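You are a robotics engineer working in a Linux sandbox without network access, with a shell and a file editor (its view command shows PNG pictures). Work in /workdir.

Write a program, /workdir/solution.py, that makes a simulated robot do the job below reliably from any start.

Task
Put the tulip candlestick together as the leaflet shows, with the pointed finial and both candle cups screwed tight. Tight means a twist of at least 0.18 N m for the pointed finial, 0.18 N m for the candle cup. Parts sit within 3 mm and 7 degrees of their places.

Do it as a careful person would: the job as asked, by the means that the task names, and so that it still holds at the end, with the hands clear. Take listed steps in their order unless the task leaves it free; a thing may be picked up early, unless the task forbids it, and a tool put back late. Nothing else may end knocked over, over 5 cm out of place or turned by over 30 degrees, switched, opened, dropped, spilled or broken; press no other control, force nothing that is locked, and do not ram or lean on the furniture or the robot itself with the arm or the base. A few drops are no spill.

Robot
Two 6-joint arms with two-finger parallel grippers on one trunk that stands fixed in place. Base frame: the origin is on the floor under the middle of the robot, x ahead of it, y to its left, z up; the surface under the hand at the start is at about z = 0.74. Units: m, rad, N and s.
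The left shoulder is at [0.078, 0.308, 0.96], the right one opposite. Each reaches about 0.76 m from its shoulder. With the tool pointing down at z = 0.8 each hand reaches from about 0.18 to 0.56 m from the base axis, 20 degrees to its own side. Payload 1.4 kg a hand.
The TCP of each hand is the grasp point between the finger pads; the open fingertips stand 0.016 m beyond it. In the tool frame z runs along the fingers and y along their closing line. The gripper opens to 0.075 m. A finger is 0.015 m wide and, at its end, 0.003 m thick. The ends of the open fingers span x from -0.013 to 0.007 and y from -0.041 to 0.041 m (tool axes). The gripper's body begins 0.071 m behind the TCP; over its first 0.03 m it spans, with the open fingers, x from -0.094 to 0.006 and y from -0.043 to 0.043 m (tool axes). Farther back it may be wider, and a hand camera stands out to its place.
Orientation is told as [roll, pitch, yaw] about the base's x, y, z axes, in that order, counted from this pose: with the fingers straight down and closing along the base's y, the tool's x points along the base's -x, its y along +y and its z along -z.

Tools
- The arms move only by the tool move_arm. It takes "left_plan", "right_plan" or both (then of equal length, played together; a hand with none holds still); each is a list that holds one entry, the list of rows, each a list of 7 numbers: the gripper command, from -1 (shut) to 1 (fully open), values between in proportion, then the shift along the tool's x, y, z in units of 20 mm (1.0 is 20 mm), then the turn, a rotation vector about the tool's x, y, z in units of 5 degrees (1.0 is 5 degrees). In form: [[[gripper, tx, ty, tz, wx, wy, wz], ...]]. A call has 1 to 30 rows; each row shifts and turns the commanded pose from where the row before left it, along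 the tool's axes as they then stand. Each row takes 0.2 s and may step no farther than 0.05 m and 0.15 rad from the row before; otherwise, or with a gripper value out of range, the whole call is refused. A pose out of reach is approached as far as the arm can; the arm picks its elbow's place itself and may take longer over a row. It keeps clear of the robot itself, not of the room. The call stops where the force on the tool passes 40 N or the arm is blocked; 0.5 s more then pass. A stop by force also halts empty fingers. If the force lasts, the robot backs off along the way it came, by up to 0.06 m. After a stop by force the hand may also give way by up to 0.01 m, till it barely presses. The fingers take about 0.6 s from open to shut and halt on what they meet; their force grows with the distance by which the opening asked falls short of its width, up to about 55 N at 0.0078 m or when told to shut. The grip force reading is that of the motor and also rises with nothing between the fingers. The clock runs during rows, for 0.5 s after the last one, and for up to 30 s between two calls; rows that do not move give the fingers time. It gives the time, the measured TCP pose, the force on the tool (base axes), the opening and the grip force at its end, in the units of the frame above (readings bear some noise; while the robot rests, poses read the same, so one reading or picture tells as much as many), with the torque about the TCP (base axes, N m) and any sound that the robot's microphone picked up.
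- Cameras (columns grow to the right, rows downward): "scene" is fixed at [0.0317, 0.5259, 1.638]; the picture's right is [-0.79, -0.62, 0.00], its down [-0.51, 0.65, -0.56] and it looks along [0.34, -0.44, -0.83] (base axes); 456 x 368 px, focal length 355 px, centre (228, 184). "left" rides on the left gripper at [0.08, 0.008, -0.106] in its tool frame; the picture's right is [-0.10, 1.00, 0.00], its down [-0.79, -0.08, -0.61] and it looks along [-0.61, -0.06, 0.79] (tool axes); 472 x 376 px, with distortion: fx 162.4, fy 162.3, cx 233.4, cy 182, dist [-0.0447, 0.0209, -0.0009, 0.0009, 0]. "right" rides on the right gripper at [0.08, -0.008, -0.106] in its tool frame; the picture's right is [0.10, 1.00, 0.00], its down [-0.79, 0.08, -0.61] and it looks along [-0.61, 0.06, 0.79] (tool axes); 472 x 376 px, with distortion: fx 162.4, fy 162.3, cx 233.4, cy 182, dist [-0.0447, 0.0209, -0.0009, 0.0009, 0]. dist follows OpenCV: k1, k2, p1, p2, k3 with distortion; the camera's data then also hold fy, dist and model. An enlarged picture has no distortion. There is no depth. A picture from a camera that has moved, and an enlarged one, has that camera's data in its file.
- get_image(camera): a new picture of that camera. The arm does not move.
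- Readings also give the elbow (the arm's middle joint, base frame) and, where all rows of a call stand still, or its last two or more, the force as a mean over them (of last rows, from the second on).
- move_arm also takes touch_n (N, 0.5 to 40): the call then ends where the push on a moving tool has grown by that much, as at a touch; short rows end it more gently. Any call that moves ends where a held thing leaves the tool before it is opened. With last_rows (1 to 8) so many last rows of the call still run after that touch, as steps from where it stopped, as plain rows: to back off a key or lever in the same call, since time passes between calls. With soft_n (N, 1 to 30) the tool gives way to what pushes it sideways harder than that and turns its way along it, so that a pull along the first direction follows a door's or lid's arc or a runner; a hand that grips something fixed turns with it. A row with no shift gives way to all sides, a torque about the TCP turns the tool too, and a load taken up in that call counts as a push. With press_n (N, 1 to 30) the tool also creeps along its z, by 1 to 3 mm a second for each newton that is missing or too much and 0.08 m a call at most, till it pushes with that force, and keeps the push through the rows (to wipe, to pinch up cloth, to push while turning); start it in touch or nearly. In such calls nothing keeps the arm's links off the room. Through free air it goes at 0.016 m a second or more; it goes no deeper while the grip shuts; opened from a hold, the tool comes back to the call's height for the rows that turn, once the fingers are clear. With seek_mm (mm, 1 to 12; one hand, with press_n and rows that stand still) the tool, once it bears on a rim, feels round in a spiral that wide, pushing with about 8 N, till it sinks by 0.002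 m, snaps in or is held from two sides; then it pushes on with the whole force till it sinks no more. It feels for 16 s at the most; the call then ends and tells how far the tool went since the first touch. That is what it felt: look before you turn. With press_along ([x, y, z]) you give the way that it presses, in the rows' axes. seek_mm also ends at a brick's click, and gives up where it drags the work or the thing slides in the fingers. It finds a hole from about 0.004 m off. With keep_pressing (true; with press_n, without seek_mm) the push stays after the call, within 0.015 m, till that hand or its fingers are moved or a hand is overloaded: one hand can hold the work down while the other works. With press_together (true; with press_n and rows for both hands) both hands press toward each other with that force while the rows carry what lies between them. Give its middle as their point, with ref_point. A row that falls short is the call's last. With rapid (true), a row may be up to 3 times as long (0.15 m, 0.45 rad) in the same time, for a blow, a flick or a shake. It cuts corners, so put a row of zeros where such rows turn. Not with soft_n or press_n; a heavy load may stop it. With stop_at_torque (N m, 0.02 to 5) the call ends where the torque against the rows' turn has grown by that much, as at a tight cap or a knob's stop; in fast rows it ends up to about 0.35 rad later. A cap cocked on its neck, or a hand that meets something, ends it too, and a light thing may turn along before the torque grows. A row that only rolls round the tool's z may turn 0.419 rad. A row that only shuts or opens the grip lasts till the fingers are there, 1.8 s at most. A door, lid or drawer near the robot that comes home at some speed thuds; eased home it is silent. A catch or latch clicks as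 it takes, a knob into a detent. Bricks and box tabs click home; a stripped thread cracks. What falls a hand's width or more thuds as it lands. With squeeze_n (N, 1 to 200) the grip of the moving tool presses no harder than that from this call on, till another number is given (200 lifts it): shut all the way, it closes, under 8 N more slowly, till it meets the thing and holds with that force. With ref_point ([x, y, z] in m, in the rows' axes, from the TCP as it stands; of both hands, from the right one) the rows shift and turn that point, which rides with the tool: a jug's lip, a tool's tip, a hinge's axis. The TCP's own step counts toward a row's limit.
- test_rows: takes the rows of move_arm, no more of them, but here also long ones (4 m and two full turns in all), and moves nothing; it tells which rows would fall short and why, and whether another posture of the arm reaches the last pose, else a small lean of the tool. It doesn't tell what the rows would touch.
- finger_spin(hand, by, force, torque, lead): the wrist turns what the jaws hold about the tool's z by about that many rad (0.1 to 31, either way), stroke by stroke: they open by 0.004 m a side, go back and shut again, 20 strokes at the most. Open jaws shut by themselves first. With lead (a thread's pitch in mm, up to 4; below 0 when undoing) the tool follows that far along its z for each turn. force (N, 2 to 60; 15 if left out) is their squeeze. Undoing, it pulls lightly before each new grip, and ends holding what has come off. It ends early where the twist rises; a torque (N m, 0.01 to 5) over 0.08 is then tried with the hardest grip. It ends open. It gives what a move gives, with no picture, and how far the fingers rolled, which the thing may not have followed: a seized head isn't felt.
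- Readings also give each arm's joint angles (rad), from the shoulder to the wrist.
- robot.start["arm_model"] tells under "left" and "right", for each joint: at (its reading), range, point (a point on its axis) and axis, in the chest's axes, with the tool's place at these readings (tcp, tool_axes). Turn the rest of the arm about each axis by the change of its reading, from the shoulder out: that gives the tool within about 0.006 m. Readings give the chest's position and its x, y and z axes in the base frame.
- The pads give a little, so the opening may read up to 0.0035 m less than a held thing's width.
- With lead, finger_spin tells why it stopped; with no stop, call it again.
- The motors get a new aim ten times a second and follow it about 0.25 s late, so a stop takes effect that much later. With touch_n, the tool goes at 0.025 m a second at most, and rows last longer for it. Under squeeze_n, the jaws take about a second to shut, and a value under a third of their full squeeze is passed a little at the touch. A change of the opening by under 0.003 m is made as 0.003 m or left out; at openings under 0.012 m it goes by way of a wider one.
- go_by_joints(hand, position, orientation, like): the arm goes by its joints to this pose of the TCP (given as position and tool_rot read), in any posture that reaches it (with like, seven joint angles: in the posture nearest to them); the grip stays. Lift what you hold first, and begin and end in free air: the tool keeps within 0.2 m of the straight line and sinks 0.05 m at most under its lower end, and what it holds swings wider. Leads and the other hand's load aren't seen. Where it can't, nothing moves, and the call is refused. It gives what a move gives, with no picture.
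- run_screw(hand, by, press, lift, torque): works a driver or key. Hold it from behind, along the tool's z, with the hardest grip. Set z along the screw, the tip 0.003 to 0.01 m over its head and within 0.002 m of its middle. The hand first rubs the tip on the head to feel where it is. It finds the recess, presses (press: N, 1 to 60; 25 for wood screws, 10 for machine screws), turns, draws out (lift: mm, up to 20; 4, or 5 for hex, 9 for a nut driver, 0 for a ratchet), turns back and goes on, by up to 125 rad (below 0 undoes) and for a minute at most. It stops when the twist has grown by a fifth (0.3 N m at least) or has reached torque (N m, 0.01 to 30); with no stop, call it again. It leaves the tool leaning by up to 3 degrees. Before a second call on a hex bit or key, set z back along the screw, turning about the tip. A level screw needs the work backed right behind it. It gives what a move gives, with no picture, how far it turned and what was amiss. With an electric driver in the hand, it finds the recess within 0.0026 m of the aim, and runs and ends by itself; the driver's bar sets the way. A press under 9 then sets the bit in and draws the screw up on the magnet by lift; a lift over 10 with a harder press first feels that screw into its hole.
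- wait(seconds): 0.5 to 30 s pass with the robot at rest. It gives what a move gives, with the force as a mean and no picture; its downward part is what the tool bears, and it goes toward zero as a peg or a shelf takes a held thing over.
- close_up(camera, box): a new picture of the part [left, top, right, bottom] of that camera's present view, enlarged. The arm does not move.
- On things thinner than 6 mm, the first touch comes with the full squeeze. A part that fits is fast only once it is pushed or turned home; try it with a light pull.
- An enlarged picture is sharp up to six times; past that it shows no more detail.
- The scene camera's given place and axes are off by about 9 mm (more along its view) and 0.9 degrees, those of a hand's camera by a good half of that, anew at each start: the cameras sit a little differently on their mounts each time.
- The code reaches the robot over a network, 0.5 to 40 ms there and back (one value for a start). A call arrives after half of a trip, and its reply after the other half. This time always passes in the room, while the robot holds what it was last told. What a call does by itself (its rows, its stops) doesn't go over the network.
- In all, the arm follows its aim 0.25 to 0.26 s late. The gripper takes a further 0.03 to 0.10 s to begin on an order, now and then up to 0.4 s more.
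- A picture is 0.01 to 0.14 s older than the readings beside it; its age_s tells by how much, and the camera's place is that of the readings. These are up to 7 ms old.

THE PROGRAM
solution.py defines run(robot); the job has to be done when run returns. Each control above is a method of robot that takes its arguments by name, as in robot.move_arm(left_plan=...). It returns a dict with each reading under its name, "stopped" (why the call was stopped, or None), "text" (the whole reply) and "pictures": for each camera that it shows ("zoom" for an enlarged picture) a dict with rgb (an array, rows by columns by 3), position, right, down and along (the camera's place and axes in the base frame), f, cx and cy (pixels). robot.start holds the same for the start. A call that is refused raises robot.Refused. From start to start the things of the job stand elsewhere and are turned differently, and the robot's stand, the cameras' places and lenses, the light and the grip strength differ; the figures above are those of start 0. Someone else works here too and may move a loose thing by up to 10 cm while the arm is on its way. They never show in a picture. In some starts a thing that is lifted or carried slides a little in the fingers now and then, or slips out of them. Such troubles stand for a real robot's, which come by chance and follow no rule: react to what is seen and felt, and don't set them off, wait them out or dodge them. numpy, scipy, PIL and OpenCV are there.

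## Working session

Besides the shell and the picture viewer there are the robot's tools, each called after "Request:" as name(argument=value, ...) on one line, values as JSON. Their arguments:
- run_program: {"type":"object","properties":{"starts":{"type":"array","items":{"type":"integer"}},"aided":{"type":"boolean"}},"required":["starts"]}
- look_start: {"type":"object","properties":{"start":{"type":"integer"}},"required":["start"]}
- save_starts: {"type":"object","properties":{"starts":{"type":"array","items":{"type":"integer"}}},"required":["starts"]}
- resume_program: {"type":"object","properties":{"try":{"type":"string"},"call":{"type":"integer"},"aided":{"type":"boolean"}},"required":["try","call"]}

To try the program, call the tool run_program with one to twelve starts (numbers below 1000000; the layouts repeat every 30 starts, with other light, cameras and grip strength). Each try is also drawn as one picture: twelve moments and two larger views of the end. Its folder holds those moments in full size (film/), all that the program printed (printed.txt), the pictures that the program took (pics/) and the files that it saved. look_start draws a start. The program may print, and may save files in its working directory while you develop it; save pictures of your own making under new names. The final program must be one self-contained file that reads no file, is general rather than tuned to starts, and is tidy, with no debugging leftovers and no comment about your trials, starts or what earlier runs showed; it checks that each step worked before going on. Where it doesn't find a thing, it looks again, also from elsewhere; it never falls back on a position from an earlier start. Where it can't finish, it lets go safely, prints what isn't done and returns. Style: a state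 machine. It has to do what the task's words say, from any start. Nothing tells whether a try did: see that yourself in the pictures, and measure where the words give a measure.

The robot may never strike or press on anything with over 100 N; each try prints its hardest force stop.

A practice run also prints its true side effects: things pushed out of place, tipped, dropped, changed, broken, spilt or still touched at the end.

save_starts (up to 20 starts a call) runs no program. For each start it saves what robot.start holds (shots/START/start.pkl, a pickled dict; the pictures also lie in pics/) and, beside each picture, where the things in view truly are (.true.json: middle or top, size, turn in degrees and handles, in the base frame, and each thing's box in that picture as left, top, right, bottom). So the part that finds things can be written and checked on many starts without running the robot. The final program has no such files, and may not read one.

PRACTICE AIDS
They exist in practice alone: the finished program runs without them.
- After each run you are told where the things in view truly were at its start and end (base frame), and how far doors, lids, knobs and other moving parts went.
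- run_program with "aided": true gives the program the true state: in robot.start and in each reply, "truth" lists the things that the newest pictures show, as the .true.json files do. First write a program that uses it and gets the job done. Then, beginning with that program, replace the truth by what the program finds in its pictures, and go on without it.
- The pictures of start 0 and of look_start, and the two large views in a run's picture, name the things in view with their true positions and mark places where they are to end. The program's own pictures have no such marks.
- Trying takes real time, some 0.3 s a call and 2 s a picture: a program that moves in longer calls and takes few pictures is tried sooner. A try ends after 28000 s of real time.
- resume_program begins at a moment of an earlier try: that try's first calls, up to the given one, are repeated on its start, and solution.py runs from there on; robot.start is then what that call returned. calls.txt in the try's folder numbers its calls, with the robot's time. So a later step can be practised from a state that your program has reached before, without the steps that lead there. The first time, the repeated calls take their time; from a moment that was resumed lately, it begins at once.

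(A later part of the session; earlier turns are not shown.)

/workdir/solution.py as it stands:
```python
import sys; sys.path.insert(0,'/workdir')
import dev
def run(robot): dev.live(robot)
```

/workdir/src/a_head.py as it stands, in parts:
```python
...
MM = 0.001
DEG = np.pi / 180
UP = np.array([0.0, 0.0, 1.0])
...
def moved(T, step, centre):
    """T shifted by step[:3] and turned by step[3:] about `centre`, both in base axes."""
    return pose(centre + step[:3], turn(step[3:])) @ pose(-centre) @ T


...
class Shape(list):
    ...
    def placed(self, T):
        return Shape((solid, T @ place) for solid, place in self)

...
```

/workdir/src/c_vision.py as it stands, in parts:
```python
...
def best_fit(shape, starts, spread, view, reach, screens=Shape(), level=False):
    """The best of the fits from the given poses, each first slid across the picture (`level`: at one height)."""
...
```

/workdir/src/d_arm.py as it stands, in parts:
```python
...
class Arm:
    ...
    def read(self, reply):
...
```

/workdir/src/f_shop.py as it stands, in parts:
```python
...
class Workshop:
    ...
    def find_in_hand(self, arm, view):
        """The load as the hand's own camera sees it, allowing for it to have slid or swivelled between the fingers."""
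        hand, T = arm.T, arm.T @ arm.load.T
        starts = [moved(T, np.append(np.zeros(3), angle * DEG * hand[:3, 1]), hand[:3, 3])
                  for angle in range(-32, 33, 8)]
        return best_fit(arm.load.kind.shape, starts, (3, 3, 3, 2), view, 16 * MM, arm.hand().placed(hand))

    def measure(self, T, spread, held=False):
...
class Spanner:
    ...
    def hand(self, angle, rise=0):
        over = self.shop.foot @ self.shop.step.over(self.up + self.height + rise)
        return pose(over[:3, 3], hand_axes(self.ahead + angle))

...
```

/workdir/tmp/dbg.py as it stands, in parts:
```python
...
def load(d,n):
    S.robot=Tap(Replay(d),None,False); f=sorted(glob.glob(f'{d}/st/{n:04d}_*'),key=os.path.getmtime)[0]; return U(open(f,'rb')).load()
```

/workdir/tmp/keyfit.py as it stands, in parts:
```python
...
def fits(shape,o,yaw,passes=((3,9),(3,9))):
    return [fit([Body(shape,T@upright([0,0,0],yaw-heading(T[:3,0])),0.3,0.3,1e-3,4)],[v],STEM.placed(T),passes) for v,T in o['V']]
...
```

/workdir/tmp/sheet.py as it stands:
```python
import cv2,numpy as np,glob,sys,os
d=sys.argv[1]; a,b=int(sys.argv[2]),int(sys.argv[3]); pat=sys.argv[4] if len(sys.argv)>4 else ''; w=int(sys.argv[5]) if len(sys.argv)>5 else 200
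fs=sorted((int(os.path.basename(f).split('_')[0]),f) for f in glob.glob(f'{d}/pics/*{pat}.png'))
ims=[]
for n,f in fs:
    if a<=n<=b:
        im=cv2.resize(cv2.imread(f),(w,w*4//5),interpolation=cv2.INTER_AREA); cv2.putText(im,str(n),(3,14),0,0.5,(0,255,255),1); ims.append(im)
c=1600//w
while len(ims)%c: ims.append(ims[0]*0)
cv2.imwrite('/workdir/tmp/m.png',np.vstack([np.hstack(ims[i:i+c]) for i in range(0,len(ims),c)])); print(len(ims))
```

View /workdir/tmp/m.png

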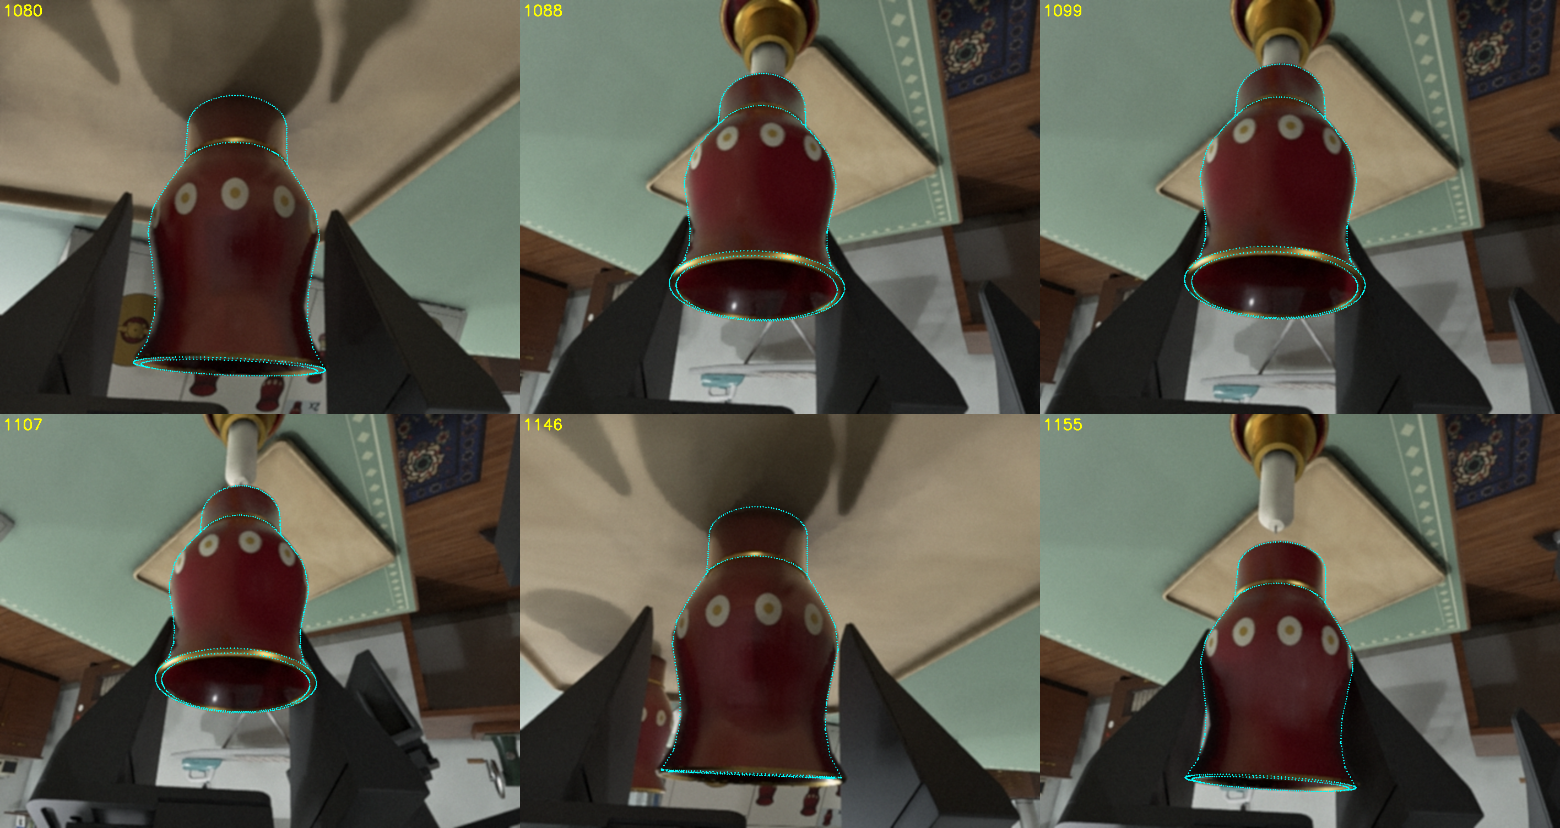

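```bash
cd /workdir && python3 tmp/sheet.py runs/036_start1028 10 290 '[tm]' 133; cp tmp/m.png tmp/m1.png;  python3 tmp/sheet.py runs/036_start1031 100 200 '[tm]' 160
```

```text
156
60
```

View /workdir/tmp/m1.png

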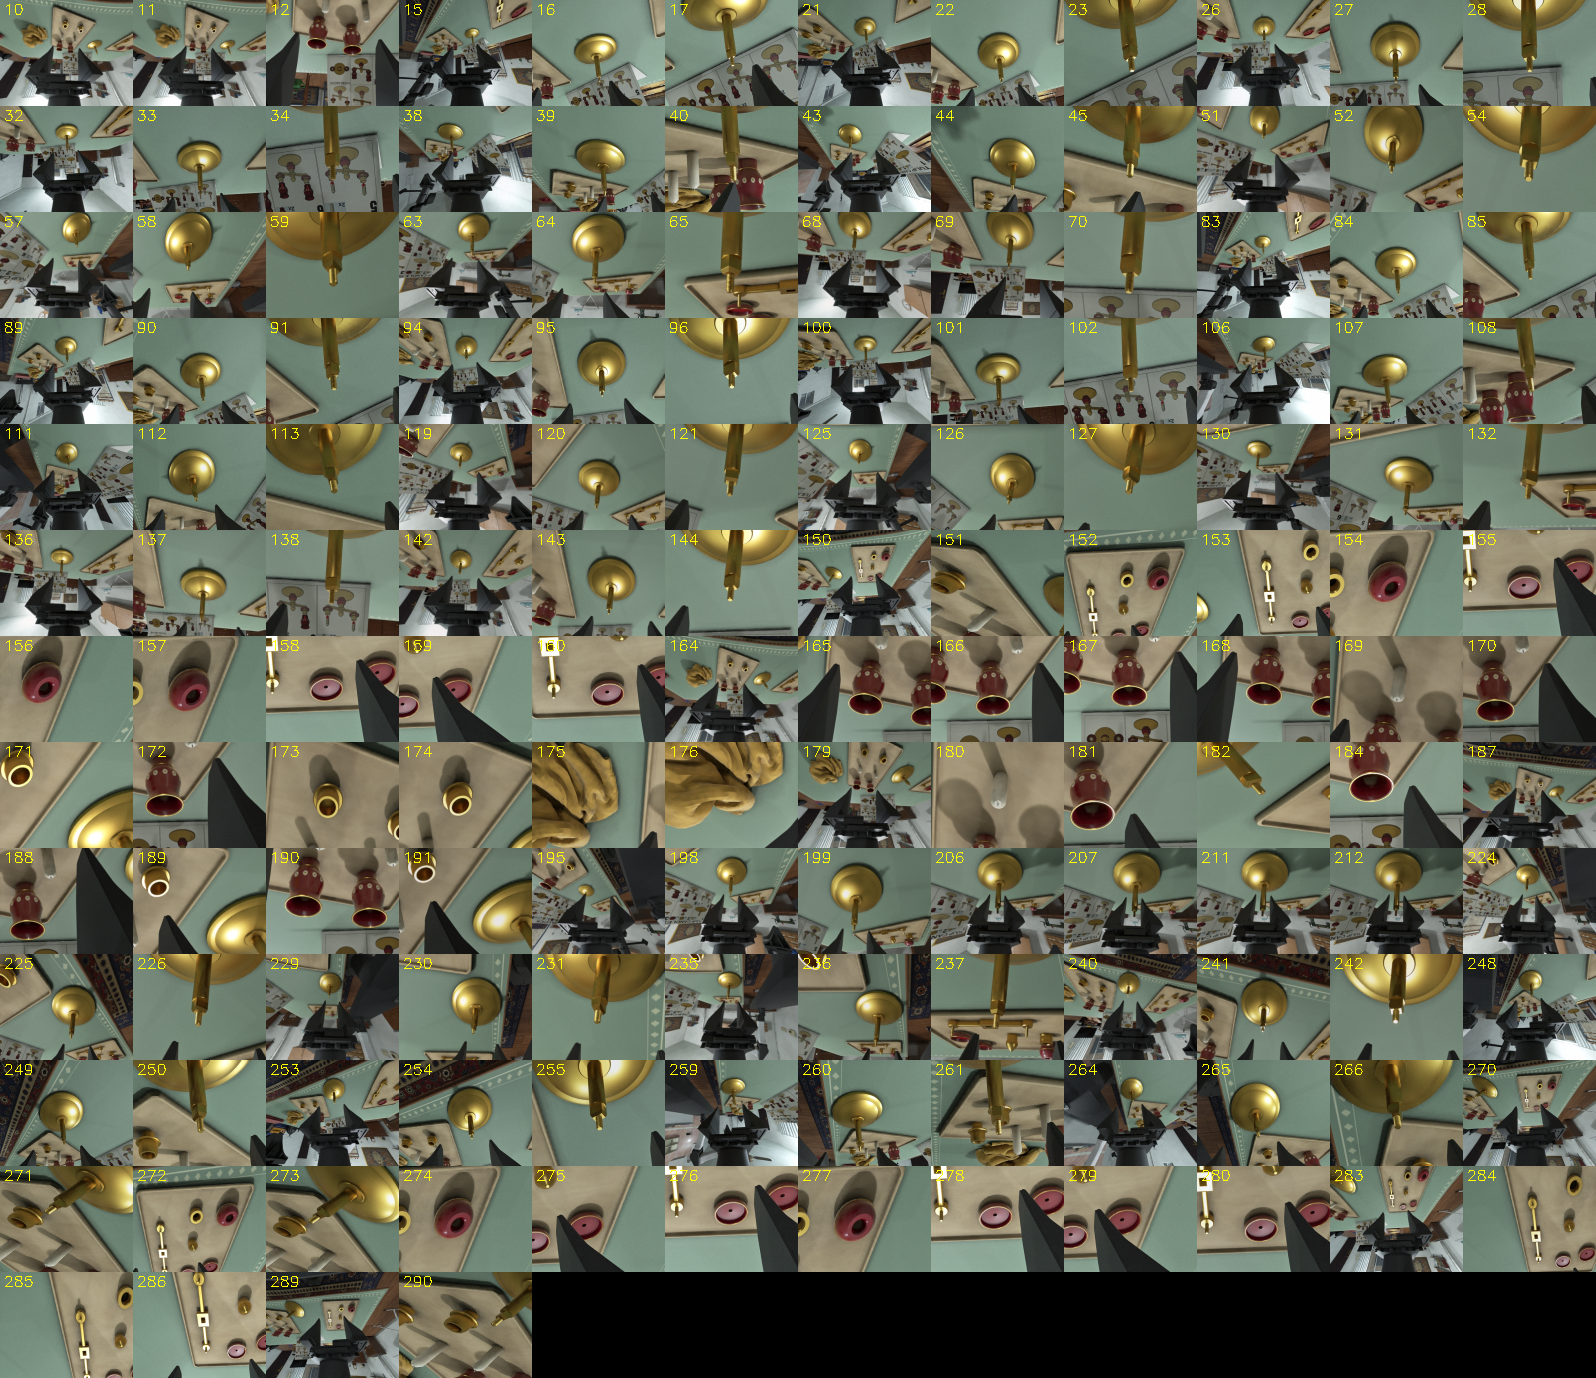

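View /workdir/tmp/m.png

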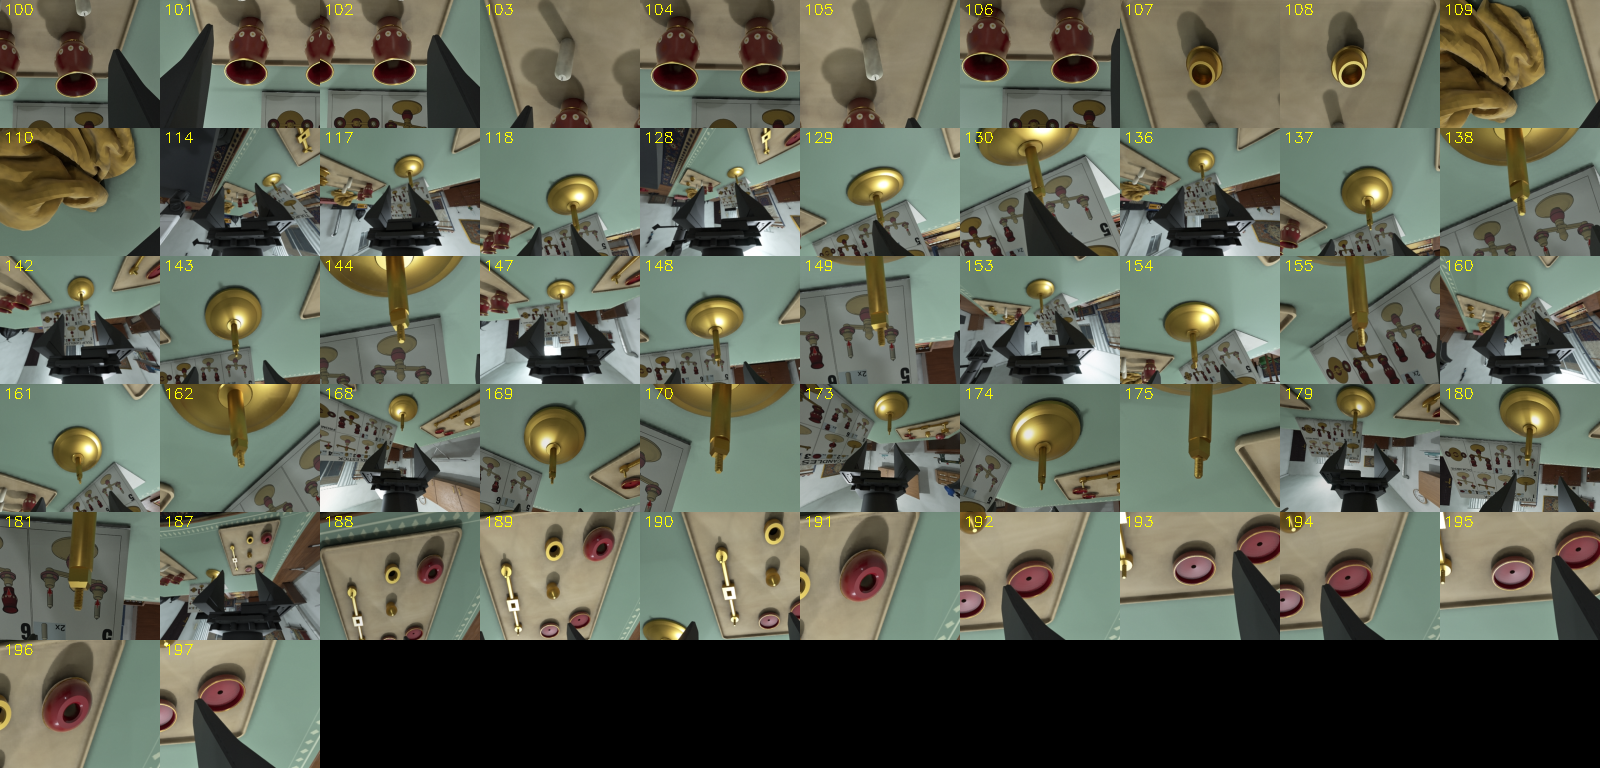

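```bash
cd /workdir && python3 - <<'E'
def sub(f,a,b,n=1):
    f='src/'+f; s=open(f).read(); assert s.count(a)==n,(f,a,s.count(a)); open(f,'w').write(s.replace(a,b))
A,B,C,D,E,F,G='a_head.py b_parts.py c_vision.py d_arm.py e_find.py f_shop.py g_job.py'.split()
sub(F,'''        starts = [moved(T, np.append(np.zeros(3), angle * DEG * hand[:3, 1]), hand[:3, 3])
                  for angle in range(-32, 33, 8)]
        return best_fit(arm.load.kind.shape, starts, (3, 3, 3, 2), view, 16 * MM, arm.hand().placed(hand))
''','''        fits = []
        for drop in (0, 14 * MM, 28 * MM):
            starts = [moved(T, np.append(-drop * UP, angle * DEG * hand[:3, 1]), hand[:3, 3])
                      for angle in range(-32, 33, 8)]
            fits.append(best_fit(arm.load.kind.shape, starts, (3, 3, 3, 2), view, 16 * MM, arm.hand().placed(hand)))
            if fits[-1].support > 0.45:
                break
        return max(fits, key=lambda body: body.support)
''')
E
./build.sh; echo '{"patience":9,"real":4800}' > conf.json
for p in "59 60" "61 62" "63 64" "65 66"; do for s in $p; do (SAME=1 OMP_NUM_THREADS=1 python3 dev.py runs/035_start$s > tmp/r$s.txt 2>&1 &) ; done; while pgrep -f "dev.py runs" >/dev/null; do sleep 2; done; done; for s in 59 60 61 62 63 64 65 66; do echo $s $(tail -n 1 tmp/r$s.txt) $(grep -c inhand tmp/r$s.txt) $(grep -c inhand runs/035_start$s/log.txt); done
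```

```text
59 [1140 1153s] END real 77 2 1
60 replay ended: differs box 1122 4 5
61 [1216 1245s] END real 80 2 1
62 replay ended: differs box 265 0 2
63 [1191 1201s] END real 76 3 3
64 [1180 1173s] END real 76 0 0
65 [1229 1250s] END real 83 4 3
66 [1123 1100s] END real 78 4 4
```

```bash
cd /workdir && grep -h -A1 inhand tmp/r59.txt tmp/r60.txt tmp/r61.txt tmp/r63.txt tmp/r65.txt tmp/r66.txt | grep -v '^--' | cut -c1-130; tail -n 12 tmp/r62.txt | cut -c1-170; grep '^\[26[0-9]' runs/035_start62/log.txt | cut -c1-170
```

```text
[936 950s]   inhand sup 0.27 [-10.8  -0.2  -8.8] 1deg
[936 950s]   meas [ 0.1  0.  -0.1] lean1.1 sup 0.44/0.45 dp [-0.3  0.2  0.1] w [ 0.4 -1.6  3.9] true[-1.  -0.1  0. ] tilt1 foot[33
[988 999s]   inhand sup 0.33 [-15.4   2.8   6.8] 9deg
[988 999s]   meas [-0.  -0.3  0.4] lean0.2 sup 0.46/0.46 dp [0.5 0.8 0.3] w [ 2.3 -0.8 -2.5] true[-0.  -0.9  0. ] tilt0 foot[336. 
[272 204s]   inhand sup 0.67 [0.4 1.3 1.4] 4deg
[272 204s]   meas [  2.7   2.2 117.7] lean3.6 sup 0.67/0.53 dp [ 0.5  0.2 -1.7] w [-0.5 -1.1 -0.7] true[  2.   1. 117.] tilt4 foot
[327 250s]   inhand sup 0.56 [-0.7 -0.1  2.8] 2deg
[327 250s]   meas [ 1.3 -2.9 71.7] lean3.1 sup 0.56/0.49 dp [ 0.3 -1.1 -2.6] w [-1.4 -1.3  0.5] true[ 1. -2. 72.] tilt3 foot[383. 
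[1049 1021s]   inhand sup 0.32 [-14.    2.6   1.7] 14deg
[1049 1021s]   meas [ 0.  -0.  -0.4] lean0.8 sup 0.52/0.46 dp [-0.5 -0.2  0.1] w [ 0.5 -0.5 -0.3] true[0.3 0.4 0. ] tilt0 foot[383
[1119 1089s]   inhand sup 0.44 [ 6.  -0.1 -4.1] 8deg
[1119 1089s]   meas [ 0.1 -0.3  1.9] lean3.8 sup 0.41/0.46 dp [-0.9 -1.7 -0.3] w [-3.2  0.   4.6] true[1.7 2.6 1. ] tilt4 foot[383
[1026 1045s]   inhand sup 0.36 [-22.   -1.3  23.6] 35deg
[1026 1045s]   meas [ 0.  -0.1  0.3] lean0.5 sup 0.48/0.45 dp [-0.   0.1  0.2] w [-1.7  2.6  3.3] true[0.4 0.6 0. ] tilt0 foot[352
[1075 1091s]   inhand sup 0.32 [-13.5   2.2   0.6] 14deg
[1075 1091s]   meas [-0.2 -0.2 -0.5] lean0.7 sup 0.50/0.45 dp [-0.5 -0.6  0.5] w [-1.9 -1.3  0.3] true[-0.4  0.4  0. ] tilt1 foot[
[937 949s]   inhand sup 0.32 [ 20.3  -0.3 -14.6] 33deg
[937 949s]   meas [-0.6 -0.   0.5] lean0.3 sup 0.45/0.48 dp [0.4 0.4 0. ] w [-0.1 -3.6  3.4] true[-0.1  0.5  0. ] tilt1 foot[336. 
[993 1002s]   inhand sup 0.31 [-14.1  -0.3  -0.7] 16deg
[993 1002s]   meas [-0.  -0.1 -0.3] lean0.3 sup 0.55/0.48 dp [-0.1 -0.   0. ] w [ 0.7 -3.2 -2.4] true[-0.9 -0.5  0. ] tilt1 foot[3
[1069 1079s]   inhand sup 0.53 [ 6.4  0.9 -4. ] 10deg
[1069 1079s]   meas [-0.3 -0.9  3. ] lean8.2 sup 0.50/0.49 dp [-4.1 -4.9  0.7] w [-1.  -3.4  4. ] true[4.9 4.5 2. ] tilt9 foot[336
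[1023 1045s]   inhand sup 0.32 [12.1 -0.9 -9.7] 23deg
[1023 1045s]   meas [-0.   0.4  0.2] lean0.3 sup 0.45/0.49 dp [-0.6  0.4  0.2] w [-2.1 -4.7  3.2] true[-0.4  0.6  0. ] tilt0 foot[
[1082 1102s]   inhand sup 0.34 [-31.7   9.8   4.3] 31deg
[1082 1102s]   meas [0.2 0.1 0.2] lean0.2 sup 0.48/0.46 dp [-0.1  0.4 -0.2] w [-1.7  0.3 -4.9] true[0.4 0.4 0. ] tilt0 foot[343.  
[1117 1138s]   inhand sup 0.51 [2.7 0.1 2. ] 4deg
[1117 1138s]   meas [-3.9 -8.  84.9] lean1.2 sup 0.48/0.51 dp [-1.2 -1.3 -2.8] w [-4.9 -3.1  4.6] true[-4.4 -7.4 84. ] tilt1 foot[
[1149 1167s]   inhand sup 0.51 [2.1 1.1 1.3] 3deg
[1149 1167s]   meas [0.7 1.  1.3] lean2.9 sup 0.46/0.48 dp [-1.5  0.4 -2.3] w [-5.4 -3.1  5.1] true[ 0.6 -1.4  1. ] tilt2 foot[343
[933 917s]   inhand sup 0.32 [13.2 -0.2 -8.2] 32deg
[933 917s]   meas [ 0.5 -0.1 -0.1] lean1.0 sup 0.45/0.45 dp [-0.2 -0.5  0.1] w [-3.2 -0.5  3.3] true[0.7 0.9 0. ] tilt1 foot[343. 
[982 962s]   inhand sup 0.31 [-15.    2.   -0.1] 16deg
[982 962s]   meas [0.5 0.6 0.3] lean1.2 sup 0.44/0.45 dp [-0.   0.1 -0. ] w [-2.4 -0.3 -0.8] true[-0.7  0.1  0. ] tilt1 foot[343. 
[1022 1001s]   inhand sup 0.46 [ 1.6 -1.1 -1.1] 5deg
[1022 1001s]   meas [-0.6  1.2 76.3] lean0.5 sup 0.52/0.47 dp [ 0.  -0.2 -0.3] w [-1.8 -3.2  3.6] true[-0.3  2.9 75. ] tilt1 foot[
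[1044 1020s]   inhand sup 0.52 [ 4.5  0.2 -2. ] 6deg
[1044 1020s]   meas [ 0.3 -0.3  1. ] lean0.1 sup 0.48/0.46 dp [-0.4 -0.2 -0.1] w [-0.7 -4.9  3.7] true[0.7 0.9 1. ] tilt1 foot[343
[241 166s]   exam ball [245.1 464.3 745.8] tilt 0 sup 0.05 score -0.07 n 430 err[-44.9  39.3  -0.2]
[241 166s] SETBACK the ball is not where it was [('ball', [290, 425, 767], 0)]
Setback: the ball is not where it was
[241 166s] == recover ball real 20
[246 172s] == review ball real 20
[248 176s] watch right [-127.5 -258.5  117.9] q [ 30. -32. 140.  29.  65. -22.]
[250 180s] watch left [-143.5  250.4  118.4] q [ 20. -40. 142.  35.  59. -27.]
[254 180s]   review 3 sup 0.61 n 1355 [340.9  19.5 739.5] yaw 86.1
[260 180s]   meas [-3.4  3.1 94.6] lean0.8 sup 0.14/0.54 dp [-1.1  2.6  1.1] w [ 0.4 -3.6 -1.9] true[-48. 409. -22.] tilt0 foot[338.  16.]y-94.0
[260 180s] == next_step ball real 21
[260 180s] == search ball real 21
replay ended: differs box 265
[260 180s]   meas [-3.4  3.1 94.6] lean0.8 sup 0.14/0.54 dp [-1.1  2.6  1.1] w [ 0.4 -3.6 -1.9] true[-48. 409. -22.] tilt0 foot[338.  16.]y-94.0
[260 180s] == next_step ball real 333
[260 180s] == search ball real 333
[266 189s]   exam ball [290.8 432.  747.9] tilt 1 sup 0.68 score 0.73 n 443 err[1.1 7.2 1.9]
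[267 189s]   exam ball [318.8 392.5 766. ] tilt 70 sup 0.26 score 0.18 n 371 err[ 29.1 -12.7   6.3]
[268 189s]   exam ball [312.7 465.1 761.7] tilt 57 sup 0.20 score 0.14 n 455 err[12.8 25.4  6. ]
[269 189s]   exam candle [ 356.9 -194.   745.1] tilt 1 sup 0.64 score 0.62 n 221 err[ 0.9 10.4 -0.9]
```

```bash
cd /workdir && ls && wc -l src/*.py main.py solution.py && awk 'length>120' src/*.py | head && cat conf.json
```

```text
__pycache__
build.sh
calib.py
conf.json
dev.py
drops.py
dv.py
exp.py
fcal.py
footcal.py
fr.py
fresh.py
gcal.py
grid.py
hooks.py
kin.py
lg.sh
lib.py
main.py
models.py
mont.py
mv.py
pic.py
pics
resume.txt
runs
shots
sol_dev.py
solution.py
src
start0
t1.py
t2.py
t3.py
t4.py
t5.py
t6.py
t7.py
t8.py
t9.py
tmp
truth.py
vis.py
   306 src/a_head.py
   132 src/b_parts.py
   222 src/c_vision.py
   348 src/d_arm.py
   162 src/e_find.py
   425 src/f_shop.py
   318 src/g_job.py
  1921 main.py
     3 solution.py
  3837 total
{"patience":9,"real":4800}
```

```bash
cd /workdir && cat src/g_job.py
```

```text
# ---------------------------------------------------------------- the job

class Job(Workshop):
    """The state machine: each state is a method that returns the next one."""
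    PATIENCE, PATIENCE_IN_ALL = 12, 40   # setbacks in one step, and in the whole job
    # Places to search from: the arm's turn towards the middle, its reach and the hand's pitch.
    LOOKOUTS = (10, 0.26, 8), (45, 0.25, 8), (0, 0.38, 18), (35, 0.42, 25), (70, 0.26, 0), (-20, 0.2, -8)

    def __init__(self, robot):
        super().__init__(robot)
        self.sightings, self.spot, self.slides, self.foot_placed = [], BENCH, 0, False
        self.up = self.all_setbacks = 0

    def run(self):
        state = self.prepare
        while state and self.setbacks < self.PATIENCE and self.all_setbacks < self.PATIENCE_IN_ALL:
            state = self.attempt(state)
        self.finish()

    def attempt(self, action):
        try:
            return action()
        except (Setback, self.robot.Refused, ValueError, cv2.error) as trouble:
            self.note(trouble)
            return self.recover

    def note(self, trouble):
        print(f'Setback: {trouble}')
        self.setbacks += 1
        self.all_setbacks += 1

    def finish(self):
        """Leaves the hands empty and clear, and says what is not done."""
        arm = self.worker
        if arm.load and arm.load.kind is not FOOT:
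            self.attempt(self.put_down)
        if arm.opening == 0:
            self.attempt(lambda: arm.let_go(0.05))
        for each in (arm, self.watcher):
            self.attempt(lambda: self.park(each))
        left = ', '.join(step.kind.name for step in self.steps)
        print(f'Not done: {left}.' if left else 'The candlestick is complete.')

    # -------- getting ready

    def prepare(self):
        for arm in self.arms:
            if not any(self.overlook(arm, 0, 0.25, pitch) and arm.tune_camera() for pitch in (20, 5, 35)):
                raise Setback(f'the {arm.side} camera does not show the fingers')
        return self.find_foot

    def find_foot(self):
        yaw = 0 if self.foot is None else heading(self.foot[:3, 0])
        for (reach, pitch), arm in itertools.product(((0.3, 30), (0.22, 20), (0.36, 35)), self.arms):
            sight = self.overlook(arm, arm.bearing(np.array([0.5, 0, 0])), reach, pitch) and self.sight_foot(arm)
            if sight:
                self.foot, self.worker = upright([*sight[1][:2, 3], TABLE], yaw), arm
                return self.measure_foot
            self.park(arm)
        raise Setback('the foot is not to be seen')

    def measure_foot(self):
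        """Both cameras see the foot from several sides, which also calibrates the arms."""
        place, point, fresh = len(self.sightings), self.foot[:3, 3] + 0.05 * UP, []
        for arm in (self.worker, self.watcher):
            self.park(self.other(arm))
            for swing, slope in ((0, 45), (35, 55), (25, 30), (-30, 30), (-40, 58)):
                sight = self.peer(arm, point, swing, slope) and self.sight_foot(arm, point)
                if sight:
                    fresh.append(Sighting(arm, arm.q, inv(sight[0].T) @ sight[1], place, sight[0]))
        while True:
            if min(sum(seen.arm is arm for seen in fresh) for arm in self.arms) < (1 if self.sightings else 3):
                raise Setback('too few views agree on the foot')
            errors, places, misfit = calibrate(self.arms, self.sightings + fresh)
            if misfit[place:].max() < 3.5:
                break
            del fresh[misfit[place:].argmax()]
        for arm in self.arms:
            arm.error = errors[arm]
        yaw = heading(self.foot[:3, 0]) if self.crossed else key_yaw(fresh)
        self.sightings += [seen._replace(view=None) for seen in fresh]
        self.foot, self.worker = upright(places[place], yaw), self.watcher
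        return self.review if self.foot_placed else self.find_parts

    def find_parts(self):
        self.loose, self.bare, self.rims = [], self.bare[:0], self.rims[:0]
        for arm, (reach, pitch) in itertools.product(self.arms, ((0.28, 10), (0.36, 14), (0.22, 5))):
            kinds = [kind for kind in PARTS if kind.side == arm.side and self.missing(kind)]
            if kinds:
                self.park(self.other(arm))
                if self.overlook(arm, 0, reach, pitch):
                    self.survey(arm, kinds)
        return self.move_foot

    def move_foot(self):
        """Eases the heavy foot and slides it to where both hands reach all of the candlestick from above."""
        foot = Thing(FOOT, self.foot)
        swing = wrap(np.pi / 2 - heading(self.foot[:3, 0]), np.pi)
        if self.slides == 3 or np.hypot(*(foot.middle - self.spot)[:2]) < 30 * MM and abs(swing) < 42 * DEG:
            self.foot_placed = True
            return self.next_step
        arm = self.worker = self.by_distance(self.foot)[self.slides == 2]
        self.slides += 1
        self.park(self.watcher)
        self.overlook(arm, arm.bearing(BENCH), 0.31, 14)
        spot = self.spot = work_spot(arm.look(), self.foot)
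        swing = np.clip(swing, -24 * DEG, 24 * DEG)

        def carried(T):
            return upright(spot, swing) @ pose(-foot.T[:3, 3]) @ T

        def cost(arm, T):
            return 0 if arm.reaches(carried(T), lifted(carried(T), 0.06), lifted(T, 0.06)) else np.inf

        grasp = self.take(arm, foot, cost, (arm.bearing(spot) - swing - arm.bearing(foot.middle)) / 2)
        start, eased = arm.T, lifted(carried(grasp), 0.045)
        arm.glide(lifted(grasp, 0.045))
        arm.glide(eased, 10 * MM)
        arm.glide(pose((eased - arm.T)[:3, 3] * [0.7, 0.7, 0]) @ eased, 10 * MM)
        arm.glide(carried(grasp), 8 * MM)
        self.foot = upright([*(arm.T @ inv(start) @ foot.T)[:2, 3], TABLE], heading(self.foot[:3, 0]) + swing)
        arm.let_go(0.07)
        return self.measure_foot

    # -------- one step of the leaflet

    def next_step(self):
        if not self.steps:
            return self.review
        return self.search if self.missing(self.step.kind) else self.fetch

    def fetch(self):
        kind = self.step.kind
        thing = min((thing for thing in self.loose if thing.kind is kind), key=lambda thing: thing.middle[0])
        if kind.reversible and thing.T[2, 2] - 0.2 * thing.T[0, 2] < 0:
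            thing.T = thing.T @ pose(2 * kind.middle, turn([np.pi, 0, 0]))

        def cost(arm, T):
            """Nothing if the part can go straight to its seat, more if it has to be stood up first."""
            held = Thing(kind, inv(T) @ thing.T)
            if self.spin_for(arm, held.T) is not None:
                return 0.4 * (self.spin_for(arm, held.T, headroom=40) is None)
            rest = self.rest_for(arm, held)
            return np.inf if rest is None else 1 + rest[1] / 90 + 2 * (rest[1] > kind.rights)

        near, far = self.by_distance(thing.T)
        price = self.grasp_for(near, thing, cost)[0]
        arm = self.worker = far if price > 0 and self.grasp_for(far, thing, cost)[0] < price else near
        self.steps.sort(key=lambda step: -arm.distance((self.foot @ step.seat)[:3, 3]) * (step.kind is kind))
        if apart(self.watcher.T, thing.T)[0] < 0.3:
            self.park(self.watcher)
        self.take(arm, thing, cost)
        self.loose.remove(thing)
        self.lift_clear(arm)
        return self.place

    def place(self):
        arm, step, kind = self.worker, self.step, self.step.kind
        spin = self.spin_for(arm, arm.load.T)
        if spin is None:
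            self.note(f'the {kind.name} has to be taken anew')
            return self.put_down

        def hand(height):
            return self.hand_over(height, spin, arm.load.T)

        def enter():
            for height in [kind.clear + 6] * (kind.clear > kind.entry + 5) + [kind.entry + 7]:
                arm.creep(hand(height))
                aside, _, lean = self.measure_load()
                if aside > 4.5 or lean > 5 * DEG:
                    return False
            arm.creep(hand(kind.entry + 1))
            if not arm.creep(hand(kind.entry - 4)):
                arm.follow([arm.goal], arm.SHAKE, 8)
            arm.glide(hand(kind.thread - 3), 5 * MM, shake=arm.SHAKE / 2, fade=2)
            return self.measure_load()[1] < kind.thread + 2

        busy = [apply(hand(height), arm.bulk(WIDE_OPEN)) for height in (0, kind.clear / 2, kind.clear + 20)]
        self.watch(self.watcher, (self.foot @ step.over(kind.entry))[:3, 3], busy)
        arm.travel(hand(kind.clear + 24), self.scenery(arm))
        self.measure_load()
        for _ in range(4):
            if enter():
                arm.let_go(0.03)
                return self.check
            arm.glide(lifted(arm.true(arm.goal), 15 * MM))
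            arm.glide(hand(kind.clear + 24))
        raise Setback(f'the {kind.name} does not go down')

    def check(self):
        kind = self.step.kind
        T = self.located(self.foot @ self.step.over(kind.thread), (1.5, 3, 2))
        if not self.seated(T):
            raise Setback(f'the {kind.name} is not in its seat')
        if not kind.round:
            self.foot = upright(self.foot[:3, 3], heading(T[:3, 0]))
        self.up = self.offset(T)[1]
        return self.screw if kind.thread else self.step_done

    def screw(self):
        """Turns the part down stroke by stroke till it resists, then feels whether it bears the twist asked."""
        step, kind = self.step, self.step.kind
        arm = self.worker = self.by_distance(self.foot @ step.seat)[0]
        spanner = Spanner(self, self.up)
        half = spanner.half_stroke()
        self.watch(self.watcher, (self.foot @ step.over(10))[:3, 3], spanner.swept(half))
        arm.opening = spanner.opening
        arm.travel(spanner.hand(half, 30), self.scenery(arm))
        arm.creep(spanner.hand(half))
        for stroke in range(int(1.4 * kind.thread * np.pi / half) + 4):
            if stroke % 3 == 0:
                spanner.up = self.height_over_seat(spanner.up)
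            idle = stroke >= 3 and spanner.up > kind.thread - 0.6
            if idle and stroke % 3 == 0:  # the thread has not caught: a turn back sets the part square on it
                spanner.stroke(-half, half, 0.22, 0, 0.3)
            if spanner.stroke(half, -half, 0.22 if spanner.up > 1.2 else 0.16, -8 * idle, 0.2):
                spanner.up = max(0, spanner.up - THREAD_PITCH * half / np.pi)
                continue
            spanner.up = self.height_over_seat(spanner.up)
            if spanner.up < 1.5 and spanner.tighten():
                arm.glide(spanner.hand(0, 30))
                return self.step_done
        raise Setback(f'the {kind.name} does not come tight')

    def step_done(self):
        self.built.append(self.steps.pop(0))
        self.setbacks, self.bad_grasps = 0, []
        return self.next_step

    # -------- after a setback

    def recover(self):
        """Goes on with a part that is still in the hand; else clears both hands away."""
        arm = self.worker
        if self.setbacks % 2 == 0:  # either hand may be in the other's way
            self.park(self.watcher)
        if arm.load and arm.load.kind is not FOOT:
            arm.close_on(arm.load.kind)
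            if arm.gap > 5 * MM:
                self.lift_clear(arm)
                return self.place if self.setbacks % 2 else self.put_down
        arm.let_go(0.05)
        for each in (arm, self.watcher):
            self.park(each)
            each.fingers_to(WIDE_OPEN)
        if self.foot is None:
            return self.prepare
        return self.review if self.foot_placed and self.setbacks % 5 else self.find_foot

    def put_down(self):
        """Stands the part in the hand on a bare spot, or else where it came from, to take it anew."""
        arm, kind = self.worker, self.worker.load.kind
        seen = self.find_in_hand(arm, arm.look(kind.box(arm.T @ arm.load.T, 15 * MM)))
        if seen.support > 0.35:
            arm.load.T = inv(arm.T) @ seen.T
        T, tilt = self.rest_for(arm, arm.load) or (self.origin @ inv(arm.load.T), tilt_of(self.origin) / DEG)
        if apart(self.watcher.T, T)[0] < 0.3:
            self.park(self.watcher)
        arm.travel(lifted(T, 0.03), self.scenery(arm))
        arm.creep(lifted(T, -3 * MM))
        part = Thing(kind, T @ arm.load.T)
        if tilt <= kind.rights:
            spot = np.array([*part.middle[:2], part.solids().corners()[:, 2].min()])
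            part.T = kind.resting(leaning(part.T[:3, 2]).T @ part.T[:3, :3], spot)
        self.loose.append(part)
        arm.let_go(0.05, 12 * MM)
        return self.recover

    def review(self):
        """Looks at the candlestick from two sides: is all of it there, and does the next part already sit on it?"""
        for arm in (self.watcher, self.worker):
            self.watch(arm, self.foot[:3, 3] + 0.12 * UP, nearest=0.31)
        points = apply(self.foot, list(itertools.product((-0.12, 0.12), (-0.07, 0.07), (0, 0.23))))
        views = [self.worker.look(points), self.watcher.look(points).loosen(2.5, 2.5, 0.4, 0.4)]
        starts = [self.foot @ upright([0, 0, 0], yaw * DEG) for yaw in (range(-84, 90, 6) if self.crossed else [0])]
        stick = best_fit(self.stick(), starts, (4, 1.5, 0.3, 3 if self.crossed else FIXED), views[0], 12 * MM,
                         level=True)
        if fit([stick], views).support < 0.3:
            self.note('the candlestick is not where it was')
            return self.find_foot
        self.foot = upright(stick.T[:3, 3], heading(stick.T[:3, 0]))
        for step in {step.x: step for step in self.built}.values():
            part = Body(step.kind.shape, stick.T @ step.seat, 1, 1, 1)
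            if not step.kind.thread and fit([part], views, self.stick(step).placed(stick.T), FINE).support < 0.25:
                self.note(f'a {step.kind.name} has left its seat')
                self.built.remove(step)
                self.steps = sorted(self.steps + [step], key=STEPS.index)
        if not self.steps:
            return None
        for step in [step for step in self.steps if step.kind is self.step.kind and self.missing(step.kind)]:
            self.steps.sort(key=lambda other: other is not step)
            T = self.find_over_seat()
            if T is not None and self.seated(T):
                return self.check
            if T is not None:
                self.loose.append(Thing(step.kind, T))
                break
        return self.next_step

    def search(self):
        """Looks all over the table for the step's part, which may have been moved or have fallen over."""
        kind = self.step.kind
        arms = sorted(self.arms, key=lambda arm: arm.side != kind.side)
        for propped, (inward, reach, pitch), arm in itertools.product((False, True), self.LOOKOUTS, arms):
            self.park(self.other(arm))
            yaw = (inward + 7 * (self.setbacks % 3 - 1)) * DEG * -np.sign(arm.shoulder[1])
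            if self.overlook(arm, yaw, reach, pitch):
                self.survey(arm, sorted(PARTS, key=lambda other: other is not kind), fallen=True, propped=propped)
                if not self.missing(kind):
                    break
        if not any(thing.kind is kind for thing in self.loose):
            raise Setback(f'the {kind.name} is not to be seen')
        return self.fetch


def run(robot):
    Job(robot).run()
```

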